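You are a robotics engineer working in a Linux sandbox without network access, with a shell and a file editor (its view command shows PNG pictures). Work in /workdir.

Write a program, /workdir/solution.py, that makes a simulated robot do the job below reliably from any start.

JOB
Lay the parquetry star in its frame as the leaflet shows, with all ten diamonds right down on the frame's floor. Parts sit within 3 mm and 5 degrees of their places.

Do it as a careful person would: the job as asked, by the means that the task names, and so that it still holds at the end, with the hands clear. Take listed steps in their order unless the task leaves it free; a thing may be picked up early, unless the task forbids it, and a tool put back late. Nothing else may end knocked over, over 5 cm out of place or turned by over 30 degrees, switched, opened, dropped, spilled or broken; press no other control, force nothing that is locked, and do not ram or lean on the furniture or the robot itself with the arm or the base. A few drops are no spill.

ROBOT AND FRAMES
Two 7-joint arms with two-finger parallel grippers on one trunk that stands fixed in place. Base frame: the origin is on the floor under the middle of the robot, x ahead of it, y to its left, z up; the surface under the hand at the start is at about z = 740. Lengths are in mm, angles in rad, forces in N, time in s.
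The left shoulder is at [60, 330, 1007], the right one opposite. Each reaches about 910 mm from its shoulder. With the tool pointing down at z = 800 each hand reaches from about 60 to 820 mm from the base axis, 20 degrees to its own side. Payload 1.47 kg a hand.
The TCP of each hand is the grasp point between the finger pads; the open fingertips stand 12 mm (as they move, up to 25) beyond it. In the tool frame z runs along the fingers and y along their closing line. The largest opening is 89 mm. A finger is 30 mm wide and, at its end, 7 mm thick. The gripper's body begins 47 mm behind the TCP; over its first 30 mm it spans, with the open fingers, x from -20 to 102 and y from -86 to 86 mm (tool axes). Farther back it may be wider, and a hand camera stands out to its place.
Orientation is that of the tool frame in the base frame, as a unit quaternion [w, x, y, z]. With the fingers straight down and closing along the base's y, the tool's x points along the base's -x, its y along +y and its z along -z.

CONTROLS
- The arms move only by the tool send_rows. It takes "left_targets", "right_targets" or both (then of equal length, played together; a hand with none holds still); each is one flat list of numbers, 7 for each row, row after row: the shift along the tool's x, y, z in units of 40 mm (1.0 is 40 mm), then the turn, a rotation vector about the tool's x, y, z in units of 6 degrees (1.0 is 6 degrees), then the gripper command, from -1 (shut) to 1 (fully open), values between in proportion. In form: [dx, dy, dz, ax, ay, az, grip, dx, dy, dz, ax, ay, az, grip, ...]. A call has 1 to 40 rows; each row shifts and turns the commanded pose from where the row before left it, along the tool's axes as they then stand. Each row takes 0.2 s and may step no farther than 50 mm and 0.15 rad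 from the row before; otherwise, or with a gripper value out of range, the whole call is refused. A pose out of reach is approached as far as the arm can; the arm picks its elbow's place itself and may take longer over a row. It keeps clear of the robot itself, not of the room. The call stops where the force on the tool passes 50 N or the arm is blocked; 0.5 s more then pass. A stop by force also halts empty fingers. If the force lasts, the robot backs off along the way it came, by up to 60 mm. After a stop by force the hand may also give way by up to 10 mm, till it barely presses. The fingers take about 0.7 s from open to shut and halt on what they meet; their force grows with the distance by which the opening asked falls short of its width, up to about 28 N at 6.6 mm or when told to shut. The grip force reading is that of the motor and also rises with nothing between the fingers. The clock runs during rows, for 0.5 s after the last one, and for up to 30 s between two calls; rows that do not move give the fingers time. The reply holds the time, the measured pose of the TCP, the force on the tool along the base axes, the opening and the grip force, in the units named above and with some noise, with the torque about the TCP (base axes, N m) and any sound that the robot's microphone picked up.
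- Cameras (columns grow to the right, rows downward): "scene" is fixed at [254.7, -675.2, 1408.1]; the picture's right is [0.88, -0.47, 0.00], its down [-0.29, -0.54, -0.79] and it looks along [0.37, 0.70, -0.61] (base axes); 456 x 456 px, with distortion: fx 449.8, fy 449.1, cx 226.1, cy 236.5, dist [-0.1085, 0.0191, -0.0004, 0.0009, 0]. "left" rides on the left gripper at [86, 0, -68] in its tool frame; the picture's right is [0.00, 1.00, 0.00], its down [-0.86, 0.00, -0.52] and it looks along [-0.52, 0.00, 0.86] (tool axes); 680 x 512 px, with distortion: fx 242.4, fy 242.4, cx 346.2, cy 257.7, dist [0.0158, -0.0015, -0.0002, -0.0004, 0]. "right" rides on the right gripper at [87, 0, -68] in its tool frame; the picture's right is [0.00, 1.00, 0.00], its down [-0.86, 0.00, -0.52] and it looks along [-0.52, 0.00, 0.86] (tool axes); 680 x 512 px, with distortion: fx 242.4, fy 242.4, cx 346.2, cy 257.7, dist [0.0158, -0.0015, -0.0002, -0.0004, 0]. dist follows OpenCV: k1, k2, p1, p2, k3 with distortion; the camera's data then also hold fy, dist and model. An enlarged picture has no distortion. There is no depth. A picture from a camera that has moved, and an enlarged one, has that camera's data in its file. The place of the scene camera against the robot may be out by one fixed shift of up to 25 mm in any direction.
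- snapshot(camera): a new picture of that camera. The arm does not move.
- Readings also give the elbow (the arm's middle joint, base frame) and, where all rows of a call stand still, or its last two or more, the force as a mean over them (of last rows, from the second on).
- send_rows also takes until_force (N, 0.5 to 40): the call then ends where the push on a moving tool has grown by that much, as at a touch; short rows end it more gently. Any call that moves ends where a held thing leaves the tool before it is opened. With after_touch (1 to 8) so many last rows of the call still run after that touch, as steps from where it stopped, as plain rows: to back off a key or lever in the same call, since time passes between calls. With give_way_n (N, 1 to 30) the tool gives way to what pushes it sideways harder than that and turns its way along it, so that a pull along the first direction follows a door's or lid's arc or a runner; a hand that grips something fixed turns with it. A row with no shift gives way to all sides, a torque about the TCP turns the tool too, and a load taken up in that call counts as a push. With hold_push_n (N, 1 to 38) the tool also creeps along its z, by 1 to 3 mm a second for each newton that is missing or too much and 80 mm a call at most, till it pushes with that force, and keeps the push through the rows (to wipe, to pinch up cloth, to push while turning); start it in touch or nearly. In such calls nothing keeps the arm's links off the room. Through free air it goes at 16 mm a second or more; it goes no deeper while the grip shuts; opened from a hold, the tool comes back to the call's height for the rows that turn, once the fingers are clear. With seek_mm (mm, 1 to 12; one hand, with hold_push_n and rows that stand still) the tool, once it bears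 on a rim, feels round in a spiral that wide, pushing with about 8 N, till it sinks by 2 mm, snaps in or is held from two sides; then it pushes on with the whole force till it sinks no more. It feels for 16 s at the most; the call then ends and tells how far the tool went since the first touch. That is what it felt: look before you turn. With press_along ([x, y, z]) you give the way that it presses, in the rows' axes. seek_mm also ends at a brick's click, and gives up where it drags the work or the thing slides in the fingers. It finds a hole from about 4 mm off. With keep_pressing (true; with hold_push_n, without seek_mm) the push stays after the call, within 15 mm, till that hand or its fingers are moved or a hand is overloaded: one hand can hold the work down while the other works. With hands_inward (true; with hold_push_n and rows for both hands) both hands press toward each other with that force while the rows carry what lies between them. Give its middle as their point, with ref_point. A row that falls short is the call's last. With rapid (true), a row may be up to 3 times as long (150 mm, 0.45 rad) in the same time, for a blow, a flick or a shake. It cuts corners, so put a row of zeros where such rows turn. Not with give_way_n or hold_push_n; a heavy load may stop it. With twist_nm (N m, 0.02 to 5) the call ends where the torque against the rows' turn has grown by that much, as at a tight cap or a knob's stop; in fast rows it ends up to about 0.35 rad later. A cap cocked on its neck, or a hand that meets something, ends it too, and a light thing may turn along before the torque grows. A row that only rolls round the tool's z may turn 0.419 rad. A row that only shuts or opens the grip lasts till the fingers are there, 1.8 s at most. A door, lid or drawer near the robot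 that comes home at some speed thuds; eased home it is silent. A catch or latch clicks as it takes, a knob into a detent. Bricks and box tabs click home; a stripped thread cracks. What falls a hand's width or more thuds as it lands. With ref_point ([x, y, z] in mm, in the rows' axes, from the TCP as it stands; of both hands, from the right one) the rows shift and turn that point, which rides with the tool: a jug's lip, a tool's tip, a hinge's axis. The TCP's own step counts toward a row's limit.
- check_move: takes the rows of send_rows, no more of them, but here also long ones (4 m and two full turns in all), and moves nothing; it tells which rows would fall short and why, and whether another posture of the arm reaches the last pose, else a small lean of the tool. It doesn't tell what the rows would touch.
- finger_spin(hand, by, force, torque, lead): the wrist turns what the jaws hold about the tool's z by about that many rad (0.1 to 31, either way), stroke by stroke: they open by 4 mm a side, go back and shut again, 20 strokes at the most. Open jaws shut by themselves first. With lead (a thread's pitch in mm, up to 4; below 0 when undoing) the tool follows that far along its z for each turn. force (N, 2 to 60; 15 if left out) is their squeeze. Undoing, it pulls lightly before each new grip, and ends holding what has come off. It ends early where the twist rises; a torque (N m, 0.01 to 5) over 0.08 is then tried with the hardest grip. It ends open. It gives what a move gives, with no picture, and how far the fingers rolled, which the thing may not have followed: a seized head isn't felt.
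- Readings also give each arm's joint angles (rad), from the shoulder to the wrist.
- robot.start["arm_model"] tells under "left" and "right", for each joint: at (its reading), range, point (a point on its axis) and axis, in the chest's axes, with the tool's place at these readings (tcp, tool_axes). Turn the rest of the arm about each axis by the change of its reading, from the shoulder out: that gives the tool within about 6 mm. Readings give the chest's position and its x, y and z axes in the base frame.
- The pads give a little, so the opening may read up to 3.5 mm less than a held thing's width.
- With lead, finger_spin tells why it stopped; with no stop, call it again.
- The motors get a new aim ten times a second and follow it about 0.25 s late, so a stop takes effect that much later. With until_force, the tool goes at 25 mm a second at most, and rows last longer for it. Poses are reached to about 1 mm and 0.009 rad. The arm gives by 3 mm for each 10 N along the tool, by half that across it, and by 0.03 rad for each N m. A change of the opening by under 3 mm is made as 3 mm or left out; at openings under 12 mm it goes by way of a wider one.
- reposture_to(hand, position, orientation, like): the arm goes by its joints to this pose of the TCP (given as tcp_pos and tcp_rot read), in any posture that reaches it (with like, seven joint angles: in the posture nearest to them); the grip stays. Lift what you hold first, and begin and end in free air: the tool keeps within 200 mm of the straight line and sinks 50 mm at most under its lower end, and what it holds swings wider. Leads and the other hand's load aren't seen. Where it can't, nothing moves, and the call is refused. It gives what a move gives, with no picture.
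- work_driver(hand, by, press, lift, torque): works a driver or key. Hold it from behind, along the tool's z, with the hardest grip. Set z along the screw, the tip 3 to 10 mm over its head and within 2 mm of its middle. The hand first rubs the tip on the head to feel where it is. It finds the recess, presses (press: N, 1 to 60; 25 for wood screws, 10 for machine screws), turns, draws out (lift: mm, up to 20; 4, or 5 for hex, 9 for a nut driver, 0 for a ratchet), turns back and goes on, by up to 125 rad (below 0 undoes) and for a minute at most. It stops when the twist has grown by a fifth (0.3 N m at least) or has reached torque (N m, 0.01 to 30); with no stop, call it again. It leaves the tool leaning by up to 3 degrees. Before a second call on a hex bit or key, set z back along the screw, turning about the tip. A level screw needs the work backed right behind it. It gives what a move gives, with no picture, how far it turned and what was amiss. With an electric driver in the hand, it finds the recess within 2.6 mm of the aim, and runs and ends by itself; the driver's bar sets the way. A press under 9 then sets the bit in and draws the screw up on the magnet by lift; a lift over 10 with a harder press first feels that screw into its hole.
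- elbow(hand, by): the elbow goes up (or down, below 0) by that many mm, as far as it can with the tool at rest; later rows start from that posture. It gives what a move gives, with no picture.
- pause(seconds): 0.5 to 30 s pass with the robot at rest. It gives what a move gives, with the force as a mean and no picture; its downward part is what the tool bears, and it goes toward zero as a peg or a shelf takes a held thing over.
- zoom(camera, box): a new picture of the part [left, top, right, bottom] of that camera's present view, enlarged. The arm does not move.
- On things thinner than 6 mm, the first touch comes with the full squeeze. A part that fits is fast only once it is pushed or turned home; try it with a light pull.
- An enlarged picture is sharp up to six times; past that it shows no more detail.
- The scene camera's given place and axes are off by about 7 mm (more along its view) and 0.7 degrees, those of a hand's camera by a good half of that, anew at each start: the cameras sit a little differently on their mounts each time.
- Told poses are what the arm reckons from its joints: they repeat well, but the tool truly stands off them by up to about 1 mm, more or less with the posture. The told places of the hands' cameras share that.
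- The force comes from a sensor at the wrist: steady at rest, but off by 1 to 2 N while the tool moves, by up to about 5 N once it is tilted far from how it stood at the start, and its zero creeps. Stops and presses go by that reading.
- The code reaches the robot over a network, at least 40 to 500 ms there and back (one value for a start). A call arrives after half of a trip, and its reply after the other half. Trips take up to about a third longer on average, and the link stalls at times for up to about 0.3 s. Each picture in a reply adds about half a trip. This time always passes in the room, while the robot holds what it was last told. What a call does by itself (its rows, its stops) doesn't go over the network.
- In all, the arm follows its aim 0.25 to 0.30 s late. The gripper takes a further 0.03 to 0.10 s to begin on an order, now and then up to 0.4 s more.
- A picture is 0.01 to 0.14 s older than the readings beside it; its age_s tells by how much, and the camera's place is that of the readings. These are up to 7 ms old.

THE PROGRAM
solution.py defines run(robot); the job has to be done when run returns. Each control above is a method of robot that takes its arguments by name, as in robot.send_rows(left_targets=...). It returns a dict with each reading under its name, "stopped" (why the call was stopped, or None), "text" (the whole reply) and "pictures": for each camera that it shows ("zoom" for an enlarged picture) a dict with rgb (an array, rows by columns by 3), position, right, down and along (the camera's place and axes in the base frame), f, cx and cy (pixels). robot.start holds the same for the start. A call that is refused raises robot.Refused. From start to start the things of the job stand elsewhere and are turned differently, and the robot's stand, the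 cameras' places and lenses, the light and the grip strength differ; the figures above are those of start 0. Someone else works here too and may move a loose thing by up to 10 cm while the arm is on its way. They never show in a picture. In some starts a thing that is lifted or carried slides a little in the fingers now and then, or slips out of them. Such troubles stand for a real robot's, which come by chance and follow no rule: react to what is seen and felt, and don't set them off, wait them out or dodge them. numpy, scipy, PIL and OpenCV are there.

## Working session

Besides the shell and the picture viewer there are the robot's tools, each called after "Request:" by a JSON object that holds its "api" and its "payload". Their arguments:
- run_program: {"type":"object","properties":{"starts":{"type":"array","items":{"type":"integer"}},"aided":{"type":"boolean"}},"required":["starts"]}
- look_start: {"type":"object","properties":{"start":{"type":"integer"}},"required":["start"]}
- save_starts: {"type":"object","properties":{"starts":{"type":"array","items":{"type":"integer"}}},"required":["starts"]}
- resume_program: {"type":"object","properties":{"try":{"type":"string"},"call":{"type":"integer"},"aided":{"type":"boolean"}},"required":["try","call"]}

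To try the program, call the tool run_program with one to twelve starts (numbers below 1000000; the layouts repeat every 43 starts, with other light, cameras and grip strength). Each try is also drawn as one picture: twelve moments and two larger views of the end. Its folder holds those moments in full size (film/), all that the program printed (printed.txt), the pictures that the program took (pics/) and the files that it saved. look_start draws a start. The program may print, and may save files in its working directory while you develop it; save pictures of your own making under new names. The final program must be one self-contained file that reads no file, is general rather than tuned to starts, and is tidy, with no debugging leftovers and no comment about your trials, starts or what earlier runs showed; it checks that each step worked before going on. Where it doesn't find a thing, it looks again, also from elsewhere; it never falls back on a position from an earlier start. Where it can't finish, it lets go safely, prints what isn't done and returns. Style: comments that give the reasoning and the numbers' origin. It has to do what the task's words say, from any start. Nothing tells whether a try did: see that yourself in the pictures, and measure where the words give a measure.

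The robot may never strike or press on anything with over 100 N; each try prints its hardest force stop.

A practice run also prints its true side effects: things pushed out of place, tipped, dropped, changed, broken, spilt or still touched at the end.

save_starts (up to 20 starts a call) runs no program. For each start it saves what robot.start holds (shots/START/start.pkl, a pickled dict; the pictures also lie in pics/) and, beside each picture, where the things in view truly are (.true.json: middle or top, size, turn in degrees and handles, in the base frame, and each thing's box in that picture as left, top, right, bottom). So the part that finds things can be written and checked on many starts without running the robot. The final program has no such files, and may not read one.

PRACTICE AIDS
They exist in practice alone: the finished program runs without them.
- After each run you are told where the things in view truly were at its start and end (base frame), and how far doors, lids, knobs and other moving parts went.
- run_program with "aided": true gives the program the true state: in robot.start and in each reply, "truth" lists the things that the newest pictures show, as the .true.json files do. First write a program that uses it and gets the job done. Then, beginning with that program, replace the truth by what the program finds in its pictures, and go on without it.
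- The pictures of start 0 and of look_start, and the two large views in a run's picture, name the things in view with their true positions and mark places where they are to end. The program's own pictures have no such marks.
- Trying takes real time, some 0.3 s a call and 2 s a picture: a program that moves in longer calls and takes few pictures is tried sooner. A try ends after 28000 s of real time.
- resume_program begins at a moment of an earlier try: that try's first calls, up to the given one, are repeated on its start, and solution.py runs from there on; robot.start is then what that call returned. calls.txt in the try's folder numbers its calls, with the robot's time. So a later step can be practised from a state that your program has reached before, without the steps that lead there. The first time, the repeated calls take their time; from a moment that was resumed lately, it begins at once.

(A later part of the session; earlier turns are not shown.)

View /tmp/m1.png

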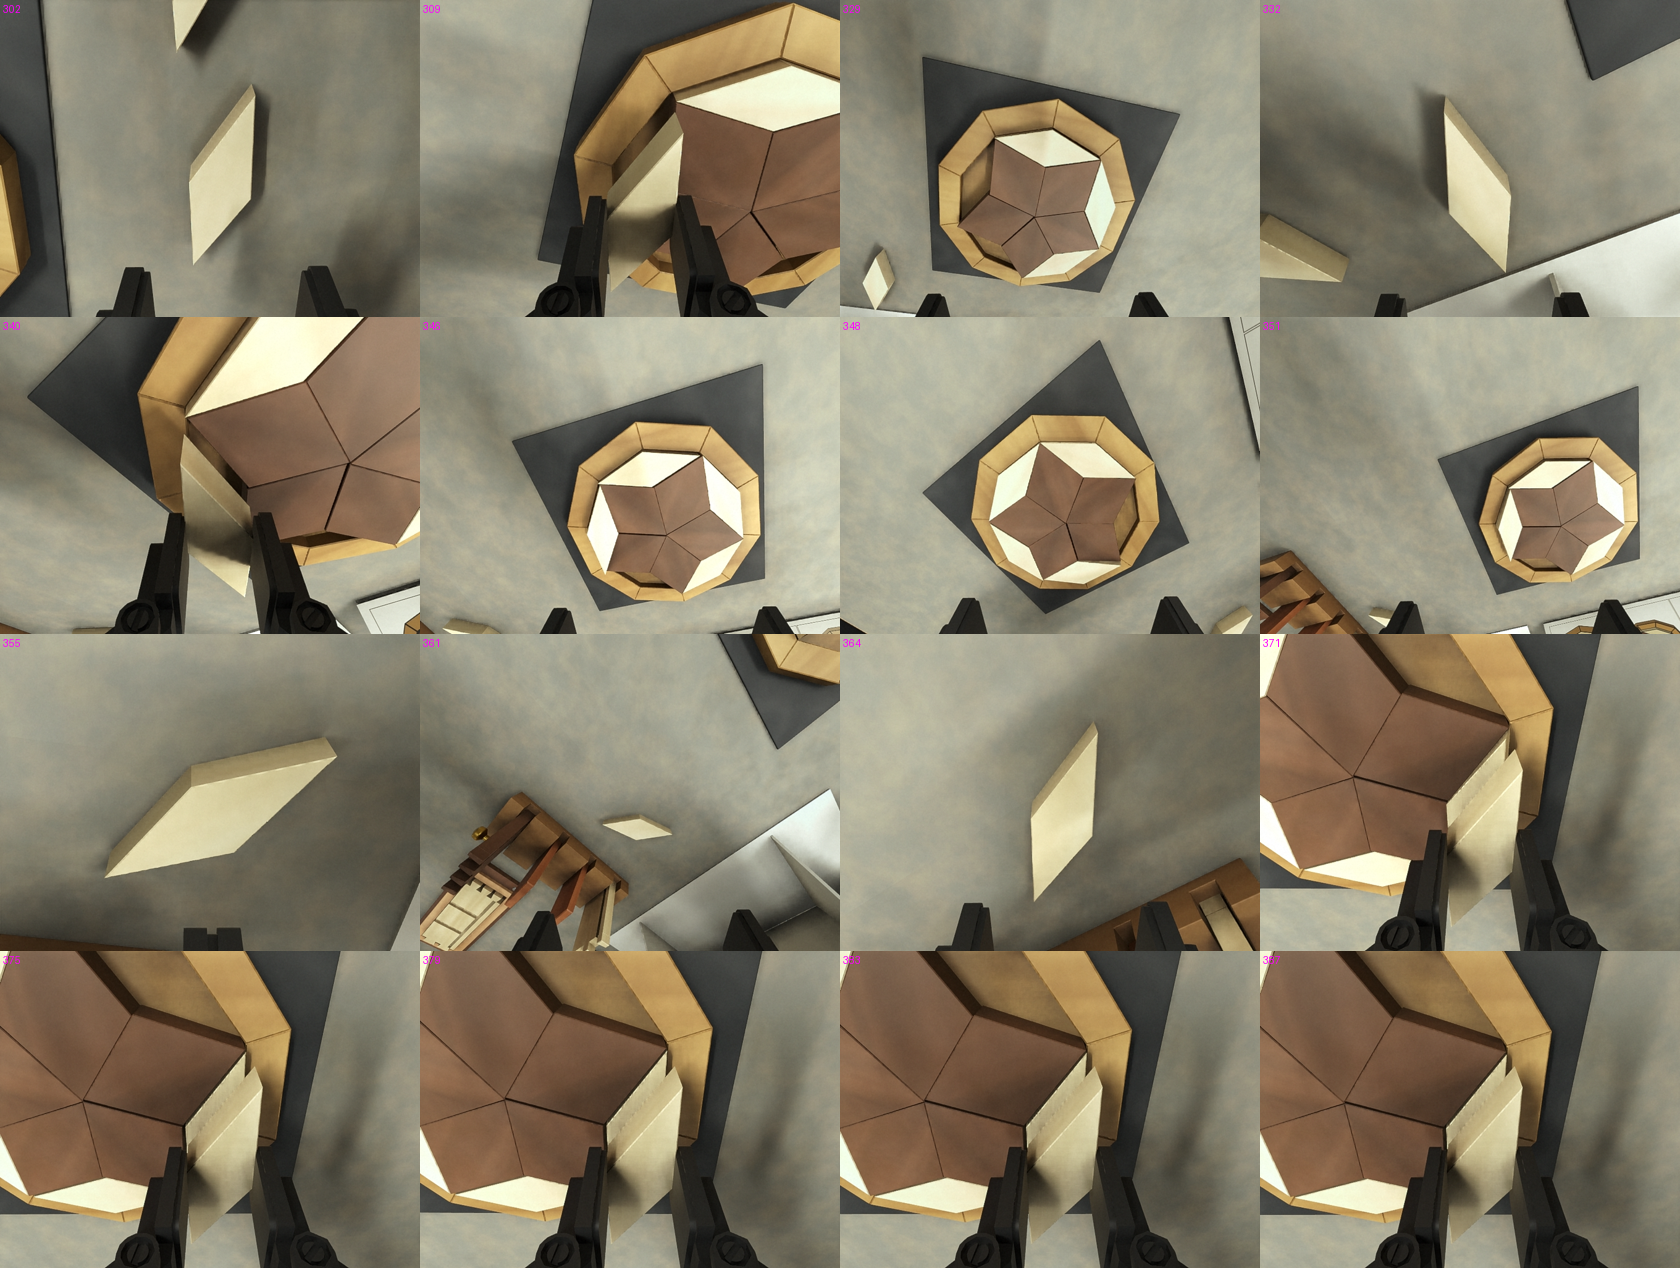

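```bash
cd /workdir && cat src/z_debug.py; cat src/final.sh; ls src dev; cat src/c_find.py
```

```text
# ---- practice only
import pickle as _pk, sys as _sys, traceback as _tb, time as _time
LOG = []; NOTE = {}; TR = []
INJECT = 0.0; MODES = ['near', 'near', 'low', 'far', 'far', 'tumble']
def _f(v):
    if isinstance(v, (float, np.floating)): return '%.2f' % v
    if isinstance(v, np.ndarray): return '[' + ' '.join('%.1f' % x for x in v.ravel()) + ']'
    if isinstance(v, (list, tuple)): return '(' + ' '.join(_f(x) for x in v) + ')'
    return str(v)
def trace(*a): TR.append('c%d p%d ' % (NOTE.get('calls', 0), len(LOG) - 1) + ' '.join(_f(v) for v in a))
_look = Hand.look
_vinit = View.__init__
def _vi(self, picture, *a):
    _vinit(self, picture, *a); self._pic = picture
View.__init__ = _vi
def _lk(self, *a, **k):
    v = _look(self, *a, **k); p = dict(v._pic)
    p['rgb'] = cv2.imencode('.png', np.asarray(p['rgb']))[1]
    f = _sys._getframe(1); tag = f.f_code.co_name
    if tag == 'look_down': tag = _sys._getframe(2).f_code.co_name.replace('look_at_star', 'inspect')
    j = NOTE.get('job')
    LOG.append(dict(h=self.name, tag=tag, pic=p, offset=self.offset.copy(), mount=self.mount.copy(), T=self.T.copy(), q=self.q.copy(), gap=self.gap,
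                    frame=j.frame, laid={n: p.T for n, p in j.laid.items()}, loose=[(k.name, T) for k, T in j.loose],
                    held=self.held and (self.held.kind.name, self.held.T), truth=NOTE.get('truth')))
    return v
Hand.look = _lk
class _Spy:
    def __init__(s, r): s._r = r; s.start = r.start; s.Refused = r.Refused
    def __getattr__(s, n):
        def call(**k):
            NOTE['calls'] = NOTE.get('calls', 0) + 1
            r = getattr(s._r, n)(**k)
            if r.get('truth'): NOTE['truth'] = r['truth']
            NOTE['text'] = r['text']
            if r.get('stopped') and ('until_force' not in k or 'left the' in r['stopped']): trace('STOPPED', r['stopped'])
            if n == 'check_move' and 'fall short' in r['text']: trace('SHORT', r['text'][:200])
            if n == 'send_rows' and ('short' in r['text'] or 'reach' in r['text']): trace('TEXT', r['text'][:300].replace('\n', ' '))
            return r
        return call
_print = print
def print(*a):
    trace('PRINT', *a); _print(*a)
_lay = Job.lay
def _lay_inject(self, number, q):
    """Rehearses the recovery: opens the fingers at a random spot over the frame."""
    rng, hand = NOTE['rng'], self.hand
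    if number not in NOTE['done'] and rng.random() < INJECT:
        NOTE['done'].add(number)
        mode = rng.choice(MODES)
        off, yaw, z = {'near': (rng.normal(0, 2, 2), rng.normal(0, 1.5), HOVER), 'low': (-rng.uniform(1, 3) * (self.frame[:3, :3] @ self.way_in(number))[:2] + rng.normal(0, .5, 2), 0, rng.uniform(22, 28)),
                       'tumble': (heading(rng.uniform(90, 270)) * rng.uniform(40, 130), rng.normal(0, 15), HOVER + 15),
                       'far': (heading(rng.uniform(90, 270)) * rng.uniform(5, 70), rng.normal(0, 15), HOVER)}[mode]
        p = q + np.r_[off, z, yaw, 0, (mode == 'tumble') * rng.choice([-42, 42])]
        if hand.angles_for(tool_pose(p)) is not None:
            self.travel(np.r_[p[:2], max(hand.aim[2], q[2] + HOVER), p[3:]], step=25.0); hand.move(p)
            trace('INJECT', number, mode, off, yaw, z)
            held, hand.held = hand.held, None
            hand.grip(held.kind.width + 6); hand.move(raised(hand.aim, 25)); hand.held = held; hand.grip(0.0)
    NOTE['done'].add(number)
    return _lay(self, number, q)
Job.lay = _lay_inject
_run = run
def run(robot):
    t0 = _time.process_time()
    NOTE.update(rng=np.random.default_rng(int(sum(np.asarray(p['rgb']).sum() for p in robot.start['pictures'].values()))), done=set())
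    try:
        _run(_Spy(robot))
    except Exception:
        print(_tb.format_exc())
    j = NOTE.pop('job'); NOTE.update(frame=j.frame, free=j.free, bare=j.bare)
    trace('cpu', _time.process_time() - t0)
    open('trace.txt', 'w').write('\n'.join(TR) + '\n')
    _pk.dump((LOG, NOTE), open('log.pkl', 'wb'))
cd /workdir/src; cat a_geom.py b_view.py c_find.py d_hand.py e_job.py | grep -v "^ *trace(" | grep -v "NOTE\['job'\]" > ../solution.py; cd ..; python -c "import solution"; python dev/lint.py
dev:
cal_left.pkl
cal_right.pkl
e1.py
e2.py
e3.py
e4.py
ed.py
ev.py
final_starts.txt
fr.py
held.pkl
heldR.pkl
lg.py
lib0.py
lib1.py
lint.py
mkheld.py
mkres.py
mont.py
ov.py
plan.py
room.py
sm.py
t1.py
t10.py
t11.py
t12.py
t13.py
t14.py
t2.py
t20.py
t21.py
t22.py
t23.py
t24.py
t25.py
t26.py
t27.py
t28.py
t29.npy
t29.py
t29b.py
t3.py
t30.py
t31.py
t4.py
t5.py
t6.py
t7.py
t8.py
t9.py
td.py
td2.py
tf.py
th.py
truth.py
v0.py
v1.py

src:
a_geom.py
b_view.py
build.sh
c_find.py
d_hand.py
e_job.py
final.sh
z_debug.py
# ------------------------------------------------------------------------------------------- finding the things

def spot_frame(view):
    """The frame's pose in a wide view, or None: a disc of yellow wood of its size with none just around it."""
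    grid = Grid(view.eye + [150, 0, 0], (350, 500), 3.0)
    tones, shown = grid.plan(view, view.tones(), RIM)
    # The bounds lie between the table's tones, which are 0, and the wood's.
    wood = ((tones[..., 0] > 0.03) & (tones[..., 1] > 0.12) & shown).astype(np.float32)
    radius = norm(np.indices((81, 81)) - 40, axis=0) * grid.cell

    def share(area):
        area = area.astype(np.float32)
        in_view = cv2.filter2D(shown.astype(np.float32), -1, area)
        return cv2.filter2D(wood, -1, area) / np.maximum(in_view, area.sum() / 2)

    score = (share((radius > FRAME_IN) & (radius < FRAME_OUT))
             - share((radius > FRAME_OUT + 8) & (radius < FRAME_OUT + 20)))
    x, y = grid.xy[np.unravel_index(score.argmax(), grid.shape)]
    # It looks the same every 36 degrees, so three turns to begin from cover all.
    fits = [fit_pose([view], flat(x, y, RIM, yaw), frame_edges, [10, 10, 8, 0.4, 0.4, 10], (8, 4, 2, 1))
            for yaw in (-12, 0, 12)]
    best = max(fits, key=lambda fit: fit.share)
    if score.max() < 0.4 or best.share < 0.5:
        return None
    return flat(*best.x[:2, 3], RIM, wrap(bearing(best.x[:, 0]), 36))


def fit_mount(views, frame):
    """Fits nine numbers to close views of the empty frame: the camera's shift and turn on its mount, and the frame's
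    shift and turn against its first sighting."""
    def model(x):
        return [(nudge(view.told, x[:6]), nudge(frame, [x[6], x[7], 0, 0, 0, x[8]])) for view in views]

    # These errors together may pass the rim's width, and its two edges be mistaken for each other.  So the frame is
    # first looked for in each view alone, from several starting points.
    sightings = []
    for view in views:
        fits = []
        for shift in sorted(product(range(-36, 37, 12), repeat=2), key=norm):
            fits.append(fit_pose([view], nudge(frame, [*shift, 0, 0, 0, 0]), frame_edges, [15, 15, 10, 0.7, 0.7, 2],
                                 (10, 5, 2.5, 1)))
            if fits[-1].share > 0.9:
                break
        sightings.append(view.project(apply(max(fits, key=lambda fit: fit.share).x, FRAME.corners)))
    # The task's errors of a hand camera, and what they make of a sighting from 400 mm.
    spread = np.array([4, 4, 7, 0.4, 0.4, 0.4, 15, 15, 2])

    def misses(x):
        pixels = [view.project(apply(T, FRAME.corners), camera) for view, (camera, T) in zip(views, model(x))]
        return np.r_[np.subtract(pixels, sightings).ravel() / 5, x / spread]

    guess = least_squares(misses, np.zeros(9)).x
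    fit = fit_edges(views, model, frame_edges, spread, (4, 2, 1, 0.5, 0.4), guess=guess)
    return fit.share, fit.x[:6], model(fit.x)[0][1]


def has_colour(kind, tones):
    """Loose bounds on a kind's colour, wide enough for its top in a hand's shadow: the broad diamonds are
    red-brown and less yellow than the frame, the slim ones are pale and a little yellow."""
    red, yellow, bright = np.moveaxis(tones, -1, 0)
    if kind is BROAD:
        return (red > 0.08) & (yellow < red + 0.04) & (bright < 0.15)
    return (red < 0.11) & (yellow < 0.3) & (bright + 3 * np.maximum(yellow, 0) > 0.13)


def disc(radius):
    return (norm(np.indices((2 * int(radius) + 1,) * 2) - int(radius), axis=0) <= radius + 0.3).astype(np.uint8)


class Relief:
    """A map of the heights of all that is known to be on the table."""

    def __init__(self, frame, pieces):
        self.grid = Grid(frame[:2, 3], (450, 650), 2.0)
        self.height = np.full(self.grid.shape, TABLE, np.float32)
        cells = self.around(frame, 1.5 * MAT_HALF)
        local = apply(inv(frame), self.grid.points(RIM - 1)[cells])
        self.height[cells] = np.select([HOLLOW.outside_by(local) < 0, FRAME.outside_by(local) < 0,
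                                        np.abs(local[..., :2]).max(2) < MAT_HALF], [FLOOR, RIM, MAT], TABLE)
        for kind, T in pieces:
            cells = self.around(T, kind.long + THICK)
            # Along each cell's plumb line, the faces that look up bound the piece from above, the others from below.
            normals = kind.normals @ T[:3, :3].T
            rise = np.where(np.abs(normals[:, 2]) < 1e-6, 1e-6, normals[:, 2])
            z = (kind.levels - (self.grid.xy[cells] - T[:2, 3]) @ normals[:, :2].T) / rise + T[2, 3]
            top, bottom = z[..., rise > 0].min(2), z[..., rise < 0].max(2)
            self.height[cells] = np.maximum(self.height[cells], np.where(top > bottom, top, 0))

    def around(self, T, radius):
        (i0, j0), (i1, j1) = self.grid.index(T[:2, 3] - radius), self.grid.index(T[:2, 3] + radius)
        return np.s_[i0:i1 + 1, j0:j1 + 1]

    def under(self, points):
        return self.height[self.grid.index(points)]

    def clearance(self):
        """How far each cell is from the nearest known thing."""
        return ndimage.distance_transform_edt(self.height <= TABLE) * self.grid.cell

    def rest(self, kind, spots, R):
        """For a diamond turned by R and let down over each of the spots (x, y): the height of its middle, and whether
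        it would stay so, being borne on all sides of its middle.  Only uneven ground leaves that in some doubt."""
        core = kind.core @ R.T
        ground = self.under(spots[:, None] + core[:, :2])
        heights = ground - core[:, 2] + CORE
        borne = heights > (heights.max(1) - np.clip(np.ptp(ground, axis=1), 0.5, CORE))[:, None]
        beyond = core[:, :2] @ heading(np.arange(0, 360, 45)) > -CORE
        return heights.max(1), (borne.astype(np.float32) @ beyond.astype(np.float32)).all(1)

    def bears(self, kind, T, doubt):
        """Whether a diamond at T neither floats nor is sunk in another thing by more than doubt."""
        skin, core = (points[:, 2] - self.under(points) for points in (apply(T, kind.skin), apply(T, kind.core)))
        return np.abs(skin).min() < doubt and core.min() > CORE - doubt


def bare_table(view, tones, grid):
    """The cells seen to be bare: the largest patch of the table's own hue that no sharp edge crosses.
    Shadows are darker but soft, so they count as table."""
    plan, shown = grid.plan(view, tones, TABLE)
    edges, _ = grid.plan(view, view.slopes()[0], TABLE)
    plain = shown & (np.abs(plan[..., 0]) < 0.08) & (np.abs(plan[..., 1]) < 0.1) & (edges < 0.1)
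    labels, count = ndimage.label(cv2.morphologyEx(plain.astype(np.uint8), cv2.MORPH_OPEN, disc(2)))
    if not count:
        return plain & False
    return labels == 1 + np.bincount(labels.ravel())[1:].argmax()


# A diamond's twelve edges: their two corners and their two faces, numbered as in Prism.
EDGE_ENDS = np.array([(i + a, (i + b) % 4 + c) for a, b, c in ((0, 1, 0), (4, 1, 4), (0, 0, 4)) for i in range(4)])
EDGE_FACES = np.array([(i, other) for i in range(4) for other in (4, 5, (i - 1) % 4)]).reshape(4, 3, 2)
EDGE_FACES = EDGE_FACES.transpose(1, 0, 2).reshape(12, 2)

# The turns that are tried: about the upright, and for a fallen diamond also about its short and long diagonals.
LYING = [turn([0, 0, yaw]) for yaw in np.arange(0, 180, 7.5)]
FALLEN = [R @ turn([0, pitch, 0]) @ turn([roll, 0, 0])
          for R, pitch, roll in product(LYING, range(-36, 37, 9), np.arange(-90, 90, 11.25))]


class Clues:
    """What one view tells about a diamond in a given pose: whether its edges and its colour are there."""

    def __init__(self, view, frame):
        self.view, self.tones = view, view.tones(frame)
        strength, direction = view.slopes()
        strength = np.clip((strength - 0.04) / 0.12, 0, 1)
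        # One map for each 15 degrees of direction, widened by the 2 to 3 mm that a guessed pose may be off.
        scale = view.f[0] / (view.eye[2] - TABLE)
        self.maps = np.array([cv2.GaussianBlur(cv2.dilate(
            (strength * np.maximum(np.cos(2 * (direction - np.radians(15 * k))), 0) ** 4).astype(np.float32),
            disc(1.2 * scale)), (0, 0), 1.2 * scale) for k in range(12)])

    def pixels(self, u):
        size = self.maps.shape[1:]
        return np.clip(u[..., 1].astype(int), 0, size[0] - 1), np.clip(u[..., 0].astype(int), 0, size[1] - 1)

    def support(self, kind, places, R):
        """For a diamond turned by R at each of the places: the share of its edges' length that lies on edges."""
        corners = self.view.project(places[:, None] + kind.corners @ R.T)
        front = (self.view.eye - places) @ R @ kind.normals.T > kind.levels
        a, b = corners[:, EDGE_ENDS[:, 0]], corners[:, EDGE_ENDS[:, 1]]
        weight = norm(b - a, axis=2) * front[:, EDGE_FACES].any(2)
        k = np.rint(np.degrees(np.arctan2((b - a)[..., 0], (a - b)[..., 1])) / 15).astype(int) % 12
        found = sum(self.maps[(k, *self.pixels(a + t * (b - a) + 0.5))] for t in (0.15, 0.5, 0.85)) / 3
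        sides = np.ma.array(found, mask=weight == 0)[:, :8].reshape(-1, 2, 4).max(1)
        return (sides.mean(1).data + sides.min(1).data + (found * weight).sum(1) / weight.sum(1)) / 3

    def promising(self, kind, points):
        """Which points show amid the kind's colour."""
        colour = cv2.blur(has_colour(kind, self.tones).astype(np.float32), (5, 5)) > 0.7
        return self.view.shows(points) & colour[self.pixels(self.view.project(points))]

    def coloured(self, kind, T, others):
        """The share of its upper part that has the kind's colour."""
        points = kind.upper_part(T)
        points = points[self.view.shows(points, others)]
        return has_colour(kind, self.tones[self.pixels(self.view.project(points))]).mean() if len(points) > 5 else 0.0


def upside_down(view, kind, T):
    """Whether the diamond at T, seen edge-on and much enlarged, has its flat faces the other way round.  Its foot is
    chamfered more widely than its top, which shows best at the two ends of the tip next to the camera."""
    strength, direction = view.slopes()
    x, y, _ = np.sign(apply(inv(T), view.eye))
    tip = np.array([x * kind.long, 0, 0])
    along = (np.array([0, y * kind.short, 0]) - tip) / SIDE
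    shifts = np.indices((81, 81)).reshape(2, -1).T[:, None] - 40      # 40 px are about 2.5 mm

    def match(z, size):
        end, face = tip + z * (THICK / 2 - size) * UP, tip * (1 - 2 * size / kind.width) + z * THICK / 2 * UP
        score = 0
        for line in ((end, end - 4 * z * UP), (end, face), (end, end + 6 * along), (face, face + 4 * along)):
            a, b = view.project(apply(T, line))
            across = np.maximum(np.cos(2 * (direction - np.arctan2(a[0] - b[0], b[1] - a[1]))), 0) ** 2
            lines = (np.tanh(strength / 0.2) * across).astype(np.float32)
            score += view.sample(lines, np.linspace(a, b, 20) + shifts).mean(1)
        return score.max()

    trace('faces', match(1, FOOT_CHAMFER), match(-1, TOP_CHAMFER), match(1, TOP_CHAMFER), match(-1, FOOT_CHAMFER))
    return match(1, FOOT_CHAMFER) + match(-1, TOP_CHAMFER) > match(1, TOP_CHAMFER) + match(-1, FOOT_CHAMFER)


class Search:
    """Finds diamonds in one or two views: guesses the poses in which one could rest where its colour shows, keeps
    those whose edges lie near edges of the pictures, and fits these exactly."""

    def __init__(self, views, frame):
        self.views, self.frame = views, frame
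        self.clues = [Clues(view, frame) for view in views]

    def support(self, kind, places, R):
        return np.mean([clues.support(kind, places, R) for clues in self.clues], 0)

    def coloured(self, kind, T, others):
        return max(clues.coloured(kind, T, others) for clues in self.clues)

    def confirm(self, kind, T, known, lean=0.3, reaches=(4, 2, 1, 0.5)):
        """Fits a diamond near T, whose tilt may be out by lean.  Gives the merit of the fit, which is 1 at best and 0
        where there is no such diamond, and the piece."""
        others = occluders(self.frame, known)
        fit = fit_pose(self.views, T, kind.edges, [5, 5, 1 + lean, lean, lean, 6], reaches, others)
        support = self.support(kind, fit.x[None, :3, 3], fit.x[:3, :3])[0]
        colour = self.coloured(kind, fit.x, others)
        # Two views give its height to about 1 mm, a single far one to about 5 mm.
        borne = Relief(self.frame, known).bears(kind, fit.x, 2.5 if len(self.views) > 1 else 8.0)
        trace('confirm', kind.name, fit.x[:3, 3], tilt_of(fit.x), fit.share, fit.sides, support, colour, borne)
        # Among other diamonds there are more edges to be mistaken, so one that does not lie low has to show better.
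        merit, low = (fit.share + support) / 2, fit.x[2, 3] < TOPS - 5 and tilt_of(fit.x) < 2
        real = merit > (0.75 if low else 0.85) and fit.share > 0.8 and fit.sides >= 2 + low and colour > 0.6 and borne
        return merit * real, Piece(kind, fit.x)

    def is_twin(self, T, piece):
        """Whether a diamond at T would show just where the piece does.  From afar, their edges would look alike."""
        ways = [T[:3, 3] - view.eye for view in self.views]
        return all(norm(np.cross(way, (piece.T - T)[:3, 3])) < 8 * norm(way) for way in ways)

    def find(self, kind, known, seeds, turns):
        """The diamonds of a kind with their middles over the seeds (x, y), besides the known ones; best first."""
        relief = Relief(self.frame, known)
        tops = np.c_[seeds, relief.under(seeds) + THICK]
        seeds = seeds[np.any([clues.promising(kind, tops) for clues in self.clues], 0)]
        guesses = []
        for R in turns if len(seeds) else []:
            heights, steady = relief.rest(kind, seeds, R)
            places = np.c_[seeds, heights][steady]
            score = self.support(kind, places, R) if len(places) else np.zeros(0)
            guesses += [(score[i], pose(places[i], R)) for i in np.argsort(-score)[:40] if score[i] > 0.45]
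        # A few guesses are fitted at each spot, until one is beyond doubt; the best fit there stands.
        found, tried, patience = [], [], 2 if turns is LYING else 6
        for _, T in sorted(guesses, key=lambda guess: -guess[0]):
            rival = max((merit for merit, p in found if norm(T[:3, 3] - p.T[:3, 3]) < 20), default=0)
            if rival > 0.93 or sum(norm(T[:3, 3] - place) < 12 for place in tried) >= patience:
                continue
            elsewhere = [(merit, p) for merit, p in found if norm(T[:3, 3] - p.T[:3, 3]) >= 20]
            others = known + [p for _, p in elsewhere]
            merit, piece = self.confirm(kind, T, others, 0.3 + 0.4 * kind.slope(T))
            if merit > rival and not any(p.kind is kind and self.is_twin(piece.T, p) for p in others):
                found = elsewhere + [(merit, piece)]
            tried.append(T[:3, 3])
            if len(tried) > 2 * len(found) + 6 * patience:
                break
        return [piece for _, piece in sorted(found, key=lambda f: -f[0])]
```

```bash
cd /workdir && cat src/d_hand.py; sed -n 264,282p src/e_job.py; cat dev/plan.py; cat runs/039_start4759/pics/346_zoom.json
```

```text
# ------------------------------------------------------------------------------------------------------- hands

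WIDE = 88.8     # the fully open gap


class Hand:
    """One arm with its camera.  Poses are q as in tool_pose, in axes that both hands share."""

    def __init__(self, robot, name):
        self.robot, self.name = robot, name
        self.side = 1 if name == 'left' else -1
        self.shoulder = np.array([60.0, 330.0 * self.side, 1007.0])
        self.offset = np.zeros(3)       # told places less shared ones
        self.mount = np.zeros(6)        # the camera's true pose against its told one
        self.calibrated = False
        self.opening = WIDE
        self.held = None                # a Piece with its pose in the tool's axes
        self.aim = np.zeros(6)
        self.read(robot.start)
        self.aim = self.q
        # Out of the other hand's way and above all that stands on the table.
        self.rest = np.array([340.0, 350.0 * self.side, 1010.0, 30.0 * self.side, 0, 0])

    def read(self, reply):
        w, x, y, z = reply[self.name + '_tcp_rot']
        place = np.array(reply[self.name + '_tcp_pos']) - self.offset
        self.T = pose(place, Rotation.from_quat([x, y, z, w]).as_matrix())
        self.q = tool_angles(self.T, self.aim[3])
        self.gap = reply[self.name + '_finger_gap']
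        self.force = np.array(reply[self.name + '_force'])

    def shift_axes(self, step):
        self.offset = self.offset + step
        self.aim, self.q = (np.r_[q[:3] - step, q[3:]] for q in (self.aim, self.q))
        self.T = tool_pose(self.q)

    def steps(self, path, step, turn_step=8.0):
        """The poses of single rows along path, after the present aim.  The angles run evenly, so the wrist turns
        the way meant."""
        poses = [self.aim]
        for end in path:
            way = end - poses[-1]
            count = int(np.ceil(max(norm(way[:3]) / step, norm(way[3:]) / turn_step, 1)))
            poses.extend(np.linspace(poses[-1], end, count + 1)[1:])
        return poses

    def rows(self, poses):
        changes = [inv(tool_pose(a)) @ tool_pose(b) for a, b in zip(poses, poses[1:])]
        grip = 2 * self.opening / WIDE - 1
        numbers = [float(v) for T in changes for v in (*T[:3, 3] / 40, *turn_of(T[:3, :3]) / 6, grip)]
        return {self.name + '_targets': numbers}

    def send(self, path, step, **options):
        """Plays the path; gives why it was stopped, or None."""
        poses, gap = self.steps(path, step), self.gap
        for first in range(0, len(poses) - 1, 40):
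            part = poses[first:first + 41]
            reply = self.robot.send_rows(**self.rows(part), **options)
            self.aim = part[-1]
            self.read(reply)
            if reply['stopped']:
                self.aim = self.q
            if self.held and self.gap < gap - 6:
                self.held = None
                raise Trouble('the diamond slipped out of the fingers')
            if reply['stopped']:
                return reply['stopped']
        return None

    def move(self, *path, step=45.0, **options):
        """A move through free air, with a still row at its end for the arm to catch up."""
        path = [np.asarray(q, float) for q in path]
        end = path[-1]
        stopped = self.send(path + [end], step, **options)
        if not stopped and norm(self.q[:3] - end[:3]) > 2:
            stopped = self.send([end] * 3, step, **options)
        if not stopped and norm(self.q[:3] - end[:3]) > 2.5:
            # Where a row fell short, the later ones went on from there; the rest of the way is made up.
            trace('OFF', self.q - end)
            self.aim = self.q
            stopped = self.send([end] * 3, min(step, 15.0), **options)
        if stopped or norm(self.q[:3] - end[:3]) > 5 or norm(self.q[3:] - end[3:]) > 3:
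            self.aim = self.q
            raise Trouble('the %s arm did not get where it was sent (%s)' % (self.name, stopped or 'out of reach'))

    def approach(self, q):
        """A move down among the things on the table.  It ends at a touch of 6 N, which is three times the error
        of the moving sensor; 5 mm a row is the most that the arm goes under a force limit."""
        self.move(q, step=5.0, until_force=6.0)

    def reaches(self, *path):
        """Asks the robot itself whether it can follow the path."""
        return 'fall short' not in self.robot.check_move(**self.rows(self.steps(path, 300.0, 60.0)))['text']

    def settle(self, q):
        """Moves to q as exactly as the arm can.  Its aim is rounded to about 1 mm and half a degree, while its
        readings are good to 0.1 mm, so what is left is tried off in a few small steps."""
        self.move(q, step=3.0)
        for _ in range(4):
            left = q - self.q
            if norm(left[:2]) < 0.4 and abs(left[3]) < 0.3:
                break
            self.move(q + np.clip(self.aim - q + 0.8 * left * [1, 1, 0, 1, 0, 0], -1.3, 1.3))

    def stretch(self, q):
        """What the arm has left of its reach at q.  From the arm model: the wrist lies 247 mm behind the TCP and
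        76 mm off the tool's axis, and upper arm and forearm span 648 mm."""
        z = tool_pose(q)[:3, 2]
        way = q[:3] - 247 * z - self.shoulder
        return 648 - np.hypot(way @ z, norm(way - (way @ z) * z) - 76)

    def wrist(self, q):
        """How far the tool is turned from the direction of the arm, towards the other hand."""
        return self.side * (q[3] - bearing(q[:2] - self.shoulder[:2]))

    def angles_for(self, T):
        """q for the tool pose T, or None where the arm is too short or the wrist would pass its stop, which is
        near a turn of 0."""
        q = tool_angles(T, bearing(T[:2, 3] - self.shoulder[:2]) + 130 * self.side)
        return q if self.stretch(q) > 5 and 12 < self.wrist(q) < 240 else None

    def at_height(self, z):
        return np.r_[self.aim[:2], z, self.aim[3:]]

    def up_to(self, q, z):
        """q raised to the height z, or as near to it as the arm reaches."""
        while z > q[2] and self.stretch(np.r_[q[:2], z, q[3:]]) < 8:
            z -= 5
        return np.r_[q[:2], max(z, q[2]), q[3:]]

    def grip(self, opening):
        self.opening = opening
        self.send([self.aim], 1.0)

    def feel(self, z, force=3.0, step=1.5):
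        """Sinks towards the height z; tells whether a touch ended that.  3 N is just over the sensor's error.  The
        arm gives by up to 0.8 mm to a newton, so z has to lie well below what is felt for."""
        return self.send([self.at_height(z)], step, until_force=force) is not None

    def drag(self, shifts, step):
        """From a touch, presses on by 1.5 mm, which is about 3 N, and goes through the level shifts (x, y).  The
        fingertips grip wood better than wood or the table do, so a diamond under them comes along."""
        self.send([self.aim + np.r_[shift, -1.5, 0, 0, 0] for shift in [(0, 0), (0, 0), *shifts, shifts[-1]]], step)

    def go_home(self):
        """Goes to rest in the posture with the elbow up and the last joint near one end of its range, from which
        rows can turn the tool towards the other hand by most of a full turn."""
        x, y, z, w = Rotation.from_matrix(tool_pose(self.rest)[:3, :3]).as_quat()
        like = [0.0, -0.3, 0.0, 2.1, 0.0, 1.3, -2.5]
        reply = self.robot.reposture_to(hand=self.name, position=[float(v) for v in self.rest[:3] + self.offset],
                                        orientation=[float(v) for v in (w, x, y, z)], like=like)
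        self.aim = self.rest
        self.read(reply)
        self.aim = self.q

    def look(self, points=None, part=None):
        """A picture: the whole view, the given part of it, or the part that holds the given points."""
        blocks = [(prism, self.T, 1.0) for prism in gripper_parts(self.gap)]
        if points is not None:
            # The camera's place and lens as the task gives them; the margin covers how they vary.
            camera = self.T @ pose([86.5, 0, -68], np.c_[[0, 1, 0], [-0.855, 0, -0.519], [-0.519, 0, 0.855]])
            p = apply(inv(camera), points)
            u = p[:, :2] / np.maximum(p[:, 2:], 1) * 242.4 + [346, 258]
            part = np.r_[np.clip(u.min(0) - 15, 0, [600, 452]), np.clip(u.max(0) + 15, [80, 60], [680, 512])]
        if part is None:
            picture = self.robot.snapshot(camera=self.name)['pictures'][self.name]
        else:
            picture = self.robot.zoom(camera=self.name, box=[int(v) for v in part])['pictures']['zoom']
        return View(picture, self.offset, self.mount, blocks)


        return view

    def inspect(self, turned=0.0):
        """Looks at the star, from another side after each setback.  A place counts as filled only while its diamond
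        is seen to lie in it.  Where something is amiss, a second view tells heights and tilts."""
        yaw = 25 + (turned + 25 * self.setbacks) % 75
        views = [self.look_at_star(yaw, True)]
        if not self.missing(BROAD, SLIM) and not self.check_laid(Search(views, self.frame)):
            return
        search = Search(views + [self.look_at_star(yaw + 110, False)], self.frame)
        seeds = Grid(self.frame[:2, 3], (130, 130), 3.0).xy.reshape(-1, 2)
        # A fallen diamond is found first, as it may hide laid ones.
        self.pick_out(search, seeds)
        for piece in self.check_laid(search):
            self.forget(piece)
            self.pick_out(search, seeds)

    def check_laid(self, search):
        """Notes where the laid diamonds lie now, and gives those that are not in their places."""
import sys, json, numpy as np, types
from PIL import Image
sys.path.insert(0,'/workdir')
import solution as S
def make(d,cx,cy,names):
    start={}
    for n in ('left','right'):
        start.update({n+'_tcp_rot':[0,0,1,0],n+'_tcp_pos':[400,0,1000],n+'_finger_gap':88.8,n+'_force':[0,0,0]})
    job=S.Job(types.SimpleNamespace(start=start,Refused=KeyError))
    job.frame=S.flat(cx,cy,S.RIM,0)
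    job.grid=S.Relief(job.frame,[]).grid
    job.bare=np.abs(S.apply(S.inv(job.frame), job.grid.points(S.RIM))[..., :2]).max(2) < S.MAT_HALF+4
    job.free,job.room=job.bare.copy(),np.zeros(job.grid.shape)
    for n in names:
        f='%s/pics/%s_zoom'%(d,n)
        j=json.load(open(f+'.json')); j['rgb']=np.array(Image.open(f+'.png').convert('RGB'))
        v=S.View(j,np.zeros(3),np.zeros(6),[])
        tool=v.told@S.inv(S.pose([86.5, 0, -68], np.c_[[0, 1, 0], [-0.855, 0, -0.519], [-0.519, 0, 0.855]]))
        v.blocks=[(p,tool,1.0) for p in S.gripper_parts(88.8)]
        job.take_in(v,False)
    job.hand=job.hands[1]
    return job
if __name__=='__main__':
    job=make(sys.argv[1],float(sys.argv[2]),float(sys.argv[3]),sys.argv[4:])
    p=min((p for p in job.loose),key=lambda p:p.T[1,3]); print(np.round(p.T[:3,3]),S.bearing(p.T[:,0]))
    job.loose=[p]
    for y in range(-385,-440,-8): print(y,[int(job.room[job.grid.index(np.array([x,y]))]) for x in range(580,780,20)])
    rel=job.relief(p)
    print('grips',len(job.grips(p,(0,6,-6,12,-12,18,-18,24,-24),S.FETCH_DEPTHS+(4.0,),rel)))
    pr=job.presses(p,rel); print('presses',len(pr))
    for c,h,q in pr[:8]: print(round(c),h.name,np.round(q),job.elbow_room(q,0),job.slide_path(p,h,q,rel))
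{"position": [492.8, 72.6, 982.5], "right": [0.2414, 0.9704, -0.0009], "down": [0.8301, -0.2061, 0.5182], "along": [0.5028, -0.1258, -0.8553], "f": 371.7, "cx": 381.8, "cy": 388.7, "age_s": 0.054}
```

```bash
cd /workdir && cp -r src src_v7 && cat src/build.sh && sed -n 1,188p src/b_view.py
```

```text
cd /workdir/src; cat a_geom.py b_view.py c_find.py d_hand.py e_job.py z_debug.py > ../solution.py; cd ..; python -c "import solution"
# ---------------------------------------------------------------------------------------------------- pictures

FAINT = 0.08    # edges weaker than this are no stronger than a picture's grain


class View:
    """One picture with its camera.  blocks lists what stands in the way, as (prism, pose, margin)."""

    def __init__(self, picture, offset, mount, blocks):
        self.rgb = picture['rgb'].astype(np.float32)
        axes = Rotation.from_matrix(np.c_[picture['right'], picture['down'], picture['along']]).as_matrix()
        self.told = pose(np.array(picture['position']) - offset, axes)
        self.T = nudge(self.told, mount)
        self.f = np.array([picture['f'], picture.get('fy', picture['f'])])
        self.c = np.array([picture['cx'], picture['cy']])
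        self.dist = picture.get('dist', np.zeros(5))
        self.blocks = blocks

    @property
    def eye(self):
        return self.T[:3, 3]

    def project(self, points, T=None):
        T = self.T if T is None else T
        p = (np.asarray(points, float) - T[:3, 3]) @ T[:3, :3]
        depth = np.maximum(p[..., 2], 1e-3)
        x, y = p[..., 0] / depth, p[..., 1] / depth
        k1, k2, p1, p2 = self.dist[:4]
        if k1:
            r = np.minimum(x * x + y * y, 4)
            x, y = (x * (1 + k1 * r + k2 * r * r) + 2 * p1 * x * y + p2 * (r + 2 * x * x),
                    y * (1 + k1 * r + k2 * r * r) + 2 * p2 * x * y + p1 * (r + 2 * y * y))
        return np.stack([x, y], -1) * self.f + self.c

    def shows(self, points, others=()):
        """Which points are inside the picture with nothing known before them."""
        u = self.project(points)
        ok = ((u > 4) & (u < np.array(self.rgb.shape[1::-1]) - 5)).all(1)
        for prism, T, margin in list(self.blocks) + list(others):
            back = inv(T)
            ok &= ~prism.hides(apply(back, self.eye), apply(back, points), margin)
        return ok

    def sample(self, image, u):
        u = u.astype(np.float32)
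        return cv2.remap(image, u[..., 0], u[..., 1], cv2.INTER_LINEAR, borderMode=cv2.BORDER_REPLICATE)

    def tones(self, frame=None):
        """Redness, yellowness and brightness of each pixel, as logarithms against the bare table, which takes out
        colour cast and exposure.  Off the mat, the table is most of what lies within 250 mm of the camera."""
        grid = Grid(self.eye, (250, 250), 4.0)
        colours, shown = grid.plan(self, self.rgb, TABLE)
        if frame is not None:
            shown &= np.abs(apply(inv(frame), grid.points(RIM))[..., :2]).max(2) > MAT_HALF
        table = np.median(colours[shown] if shown.any() else self.rgb.reshape(-1, 3), 0)
        r, g, b = np.moveaxis(np.log((cv2.GaussianBlur(self.rgb, (0, 0), 1.0) + 2) / (table + 2)), 2, 0)
        # A washed-out pixel is brighter than it reads.
        return np.dstack([r - g, g - b, np.maximum(g, np.where(self.rgb[..., 1] > 247, 0.2, g))]).astype(np.float32)

    def slopes(self):
        """For each pixel: how strong an edge it lies on, and the direction of that edge's normal."""
        root = np.sqrt(self.rgb + 4)
        gx, gy = (ndimage.gaussian_filter(root, (1, 1, 0), order=order) for order in ((0, 1, 0), (1, 0, 0)))
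        c, s = (cv2.GaussianBlur(m.mean(2), (0, 0), 1.0) for m in (gx * gx - gy * gy, 2 * gx * gy))
        return np.sqrt(np.hypot(c, s)), np.arctan2(s, c) / 2

    def find_edges(self, points, directions, reach, innermost):
        """Searches up to reach mm across each expected edge point, for the strongest edge or, on an anticlockwise
        outline, for the innermost clear one.  Gives the pixels found, the edges' normals in the picture, their
        strengths and the pixels to a mm."""
        u = self.project(points)
        along = self.project(points + 0.5 * directions) - u
        along /= norm(along, axis=1)[:, None] + 1e-9
        across = np.c_[-along[:, 1], along[:, 0]]
        scale = self.f[0] / np.maximum((points - self.eye) @ self.T[:3, 2], 1)
        window = np.maximum(reach * scale, 1.6)[:, None]
        half = int(2 * window.max()) + 9
        steps = np.arange(-half, half + 1) * 0.5
        profile = np.mean([self.sample(self.rgb, (u + k * along)[:, None] + steps[:, None] * across[:, None])
                           for k in range(-3, 4)], 0) + 4
        # The lens blurs light, not grey values: only with the gamma of 2.2 undone is the steepest point the edge.
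        slope = ndimage.gaussian_filter1d(profile ** 2.2, 1.6, axis=1, order=1) / 2.2
        grey = slope.mean(2, keepdims=True)
        steep = np.sqrt(grey[..., 0] ** 2 + 3 * ((slope - grey) ** 2).sum(2))
        # Its strength is taken on the root of the grey values, as in slopes, where dark and bright have like grain.
        strength = steep * ndimage.gaussian_filter1d(profile.mean(2), 8, axis=1) ** -1.7
        peak = (steep >= np.roll(steep, 1, 1)) & (steep > np.roll(steep, -1, 1)) & (np.abs(steps) <= window)
        score = strength * peak * np.exp(-(steps / window) ** 2)
        if innermost:
            clear = peak & (strength > 3 * FAINT)
            score = np.where(clear.any(1, keepdims=True), clear, score)
        best, rows = np.clip(score.argmax(1), 1, len(steps) - 2), np.arange(len(u))
        a, b, c = (steep[rows, best + k] for k in (-1, 0, 1))
        shift = steps[best] + 0.25 * np.clip((a - c) / np.minimum(a - 2 * b + c, -1e-9), -1, 1)
        return u + shift[:, None] * across, across, np.where(score[rows, best] > 0, strength[rows, best], 0), scale


def edge_points(edges):
    """Points every 2 mm along edges, clear of their ends: places, directions, slacks, and (side, edge number)."""
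    rows = []
    for number, (a, b, slack, side) in enumerate(edges):
        length = norm(b - a)
        t = np.linspace(1.5, length - 1.5, max(2, int(length / 2) - 1))[:, None]
        rows.append(np.c_[a + t * (b - a) / length, np.tile(np.r_[(b - a) / length, slack, side, number], (len(t), 1))])
    return np.split(np.concatenate(rows), [3, 6, 9], axis=1)


Fit = namedtuple('Fit', 'x share sides weight')


def fit_edges(views, model, edges_of, spread, reaches, others=(), guess=0.0, innermost=False):
    """Fits the numbers x for which model(x), a (camera pose, body pose) for each view, lays a body's edges on
    those in the pictures.  spread is how far each number is expected from 0; the search begins at guess and narrows
    through reaches.  Gives x, the share of the outline that was found in place, how many sides were in view, and a
    weight that goes to 1 when every edge is strong and in place.  In the share, a side counts by the better of its
    edges, as its face may be as bright as the top or as dark as its shadow."""
    prior = np.diag(np.asarray(spread, float) ** -2.0)
    x = np.zeros(len(prior)) + guess
    for reach in reaches:
        seen = []
        for number, (view, (camera, T)) in enumerate(zip(views, model(x))):
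            view.T = camera
            rows = edge_points(edges_of(apply(inv(T), view.eye)))
            shown = view.shows(apply(T, rows[0]), others)
            if shown.sum() < 10:
                return Fit(x, 0.0, 0, 0.0)
            points, directions, slacks, labels = (r[shown] for r in rows)
            u, across, strength, scale = view.find_edges(apply(T, points), directions @ T[:3, :3].T,
                                                         reach + norm(slacks, axis=1), innermost)
            slack = view.project(apply(T, points + slacks)) - view.project(apply(T, points))
            seen.append((points, u, across / scale[:, None], strength, np.abs((slack * across).sum(1)) / scale, scale,
                         np.c_[np.full(len(u), number), labels]))

        def misses(x):
            return np.concatenate([((view.project(apply(T, s[0]), camera) - s[1]) * s[2]).sum(1)
                                   for view, (camera, T), s in zip(views, model(x), seen)])

        strength, slack, scale, labels = (np.concatenate([s[k] for s in seen]) for k in (3, 4, 5, 6))
        miss, start = misses(x), x
        J = np.stack([(misses(x + 1e-3 * d) - miss) / 1e-3 for d in np.eye(len(x))], 1)
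        # Neighbouring points share their errors, so about 20 of them count as one measurement.
        variance = 20 * (0.05 ** 2 + slack ** 2 + (0.1 * reach) ** 2)
        trust = np.clip(strength / 0.3, 0, 1) * (strength > FAINT) / variance
        for width in (0.7, 0.7, 0.4, 0.4, 0.4, 0.4):
            w = trust / (1 + ((miss + J @ (x - start)) / (width * reach + 2 * slack)) ** 2) ** 2
            x = np.linalg.solve(J.T @ (J * w[:, None]) + prior, J.T @ (w * (J @ start - miss)))
    # Washed-out highlights spread by up to a pixel.
    in_place = (strength > FAINT) & (np.abs(misses(x)) < 0.25 + slack + 1.0 / scale)
    sides = {}
    for label in np.unique(labels, axis=0):
        on_edge = in_place[(labels == label).all(1)]
        if label[1] >= 0 and len(on_edge) >= 6:
            sides[tuple(label[:2])] = max(sides.get(tuple(label[:2]), 0), on_edge.mean())
    return Fit(x, np.mean(list(sides.values()) or 0), len(sides), np.mean(in_place * np.minimum(strength / 0.4, 1)))


def fit_pose(views, T, edges_of, spread, reaches, others=(), innermost=False):
    """fit_edges for the pose of one body near T, with the spreads in the base's axes; gives the pose in place of x."""
    def moved(x):
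        return pose(T[:3, 3] + x[:3], turn(x[3:]) @ T[:3, :3])

    cameras = [view.T for view in views]
    fit = fit_edges(views, lambda x: [(camera, moved(x)) for camera in cameras], edges_of, spread, reaches, others,
                    innermost=innermost)
    return fit._replace(x=moved(fit.x))


class Grid:
    """Square cells over a part of the table; rows go with x and columns with y."""

    def __init__(self, middle, half, cell):
        self.origin, self.cell = np.asarray(middle[:2], float) - half, cell
        self.shape = tuple((2 * np.asarray(half) / cell).astype(int) + 1)
        self.xy = np.moveaxis(np.indices(self.shape), 0, 2) * cell + self.origin

    def points(self, z):
        return np.dstack([self.xy, np.full(self.shape, z)])

    def index(self, points):
        cells = np.rint((np.asarray(points)[..., :2] - self.origin) / self.cell).astype(int)
        return np.clip(cells[..., 0], 0, self.shape[0] - 1), np.clip(cells[..., 1], 0, self.shape[1] - 1)

    def plan(self, view, image, z):
        """The image as a plan of the level z, and which of its cells the view shows."""
        points = self.points(z)
        return view.sample(image, view.project(points)), view.shows(points.reshape(-1, 3)).reshape(self.shape)
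```

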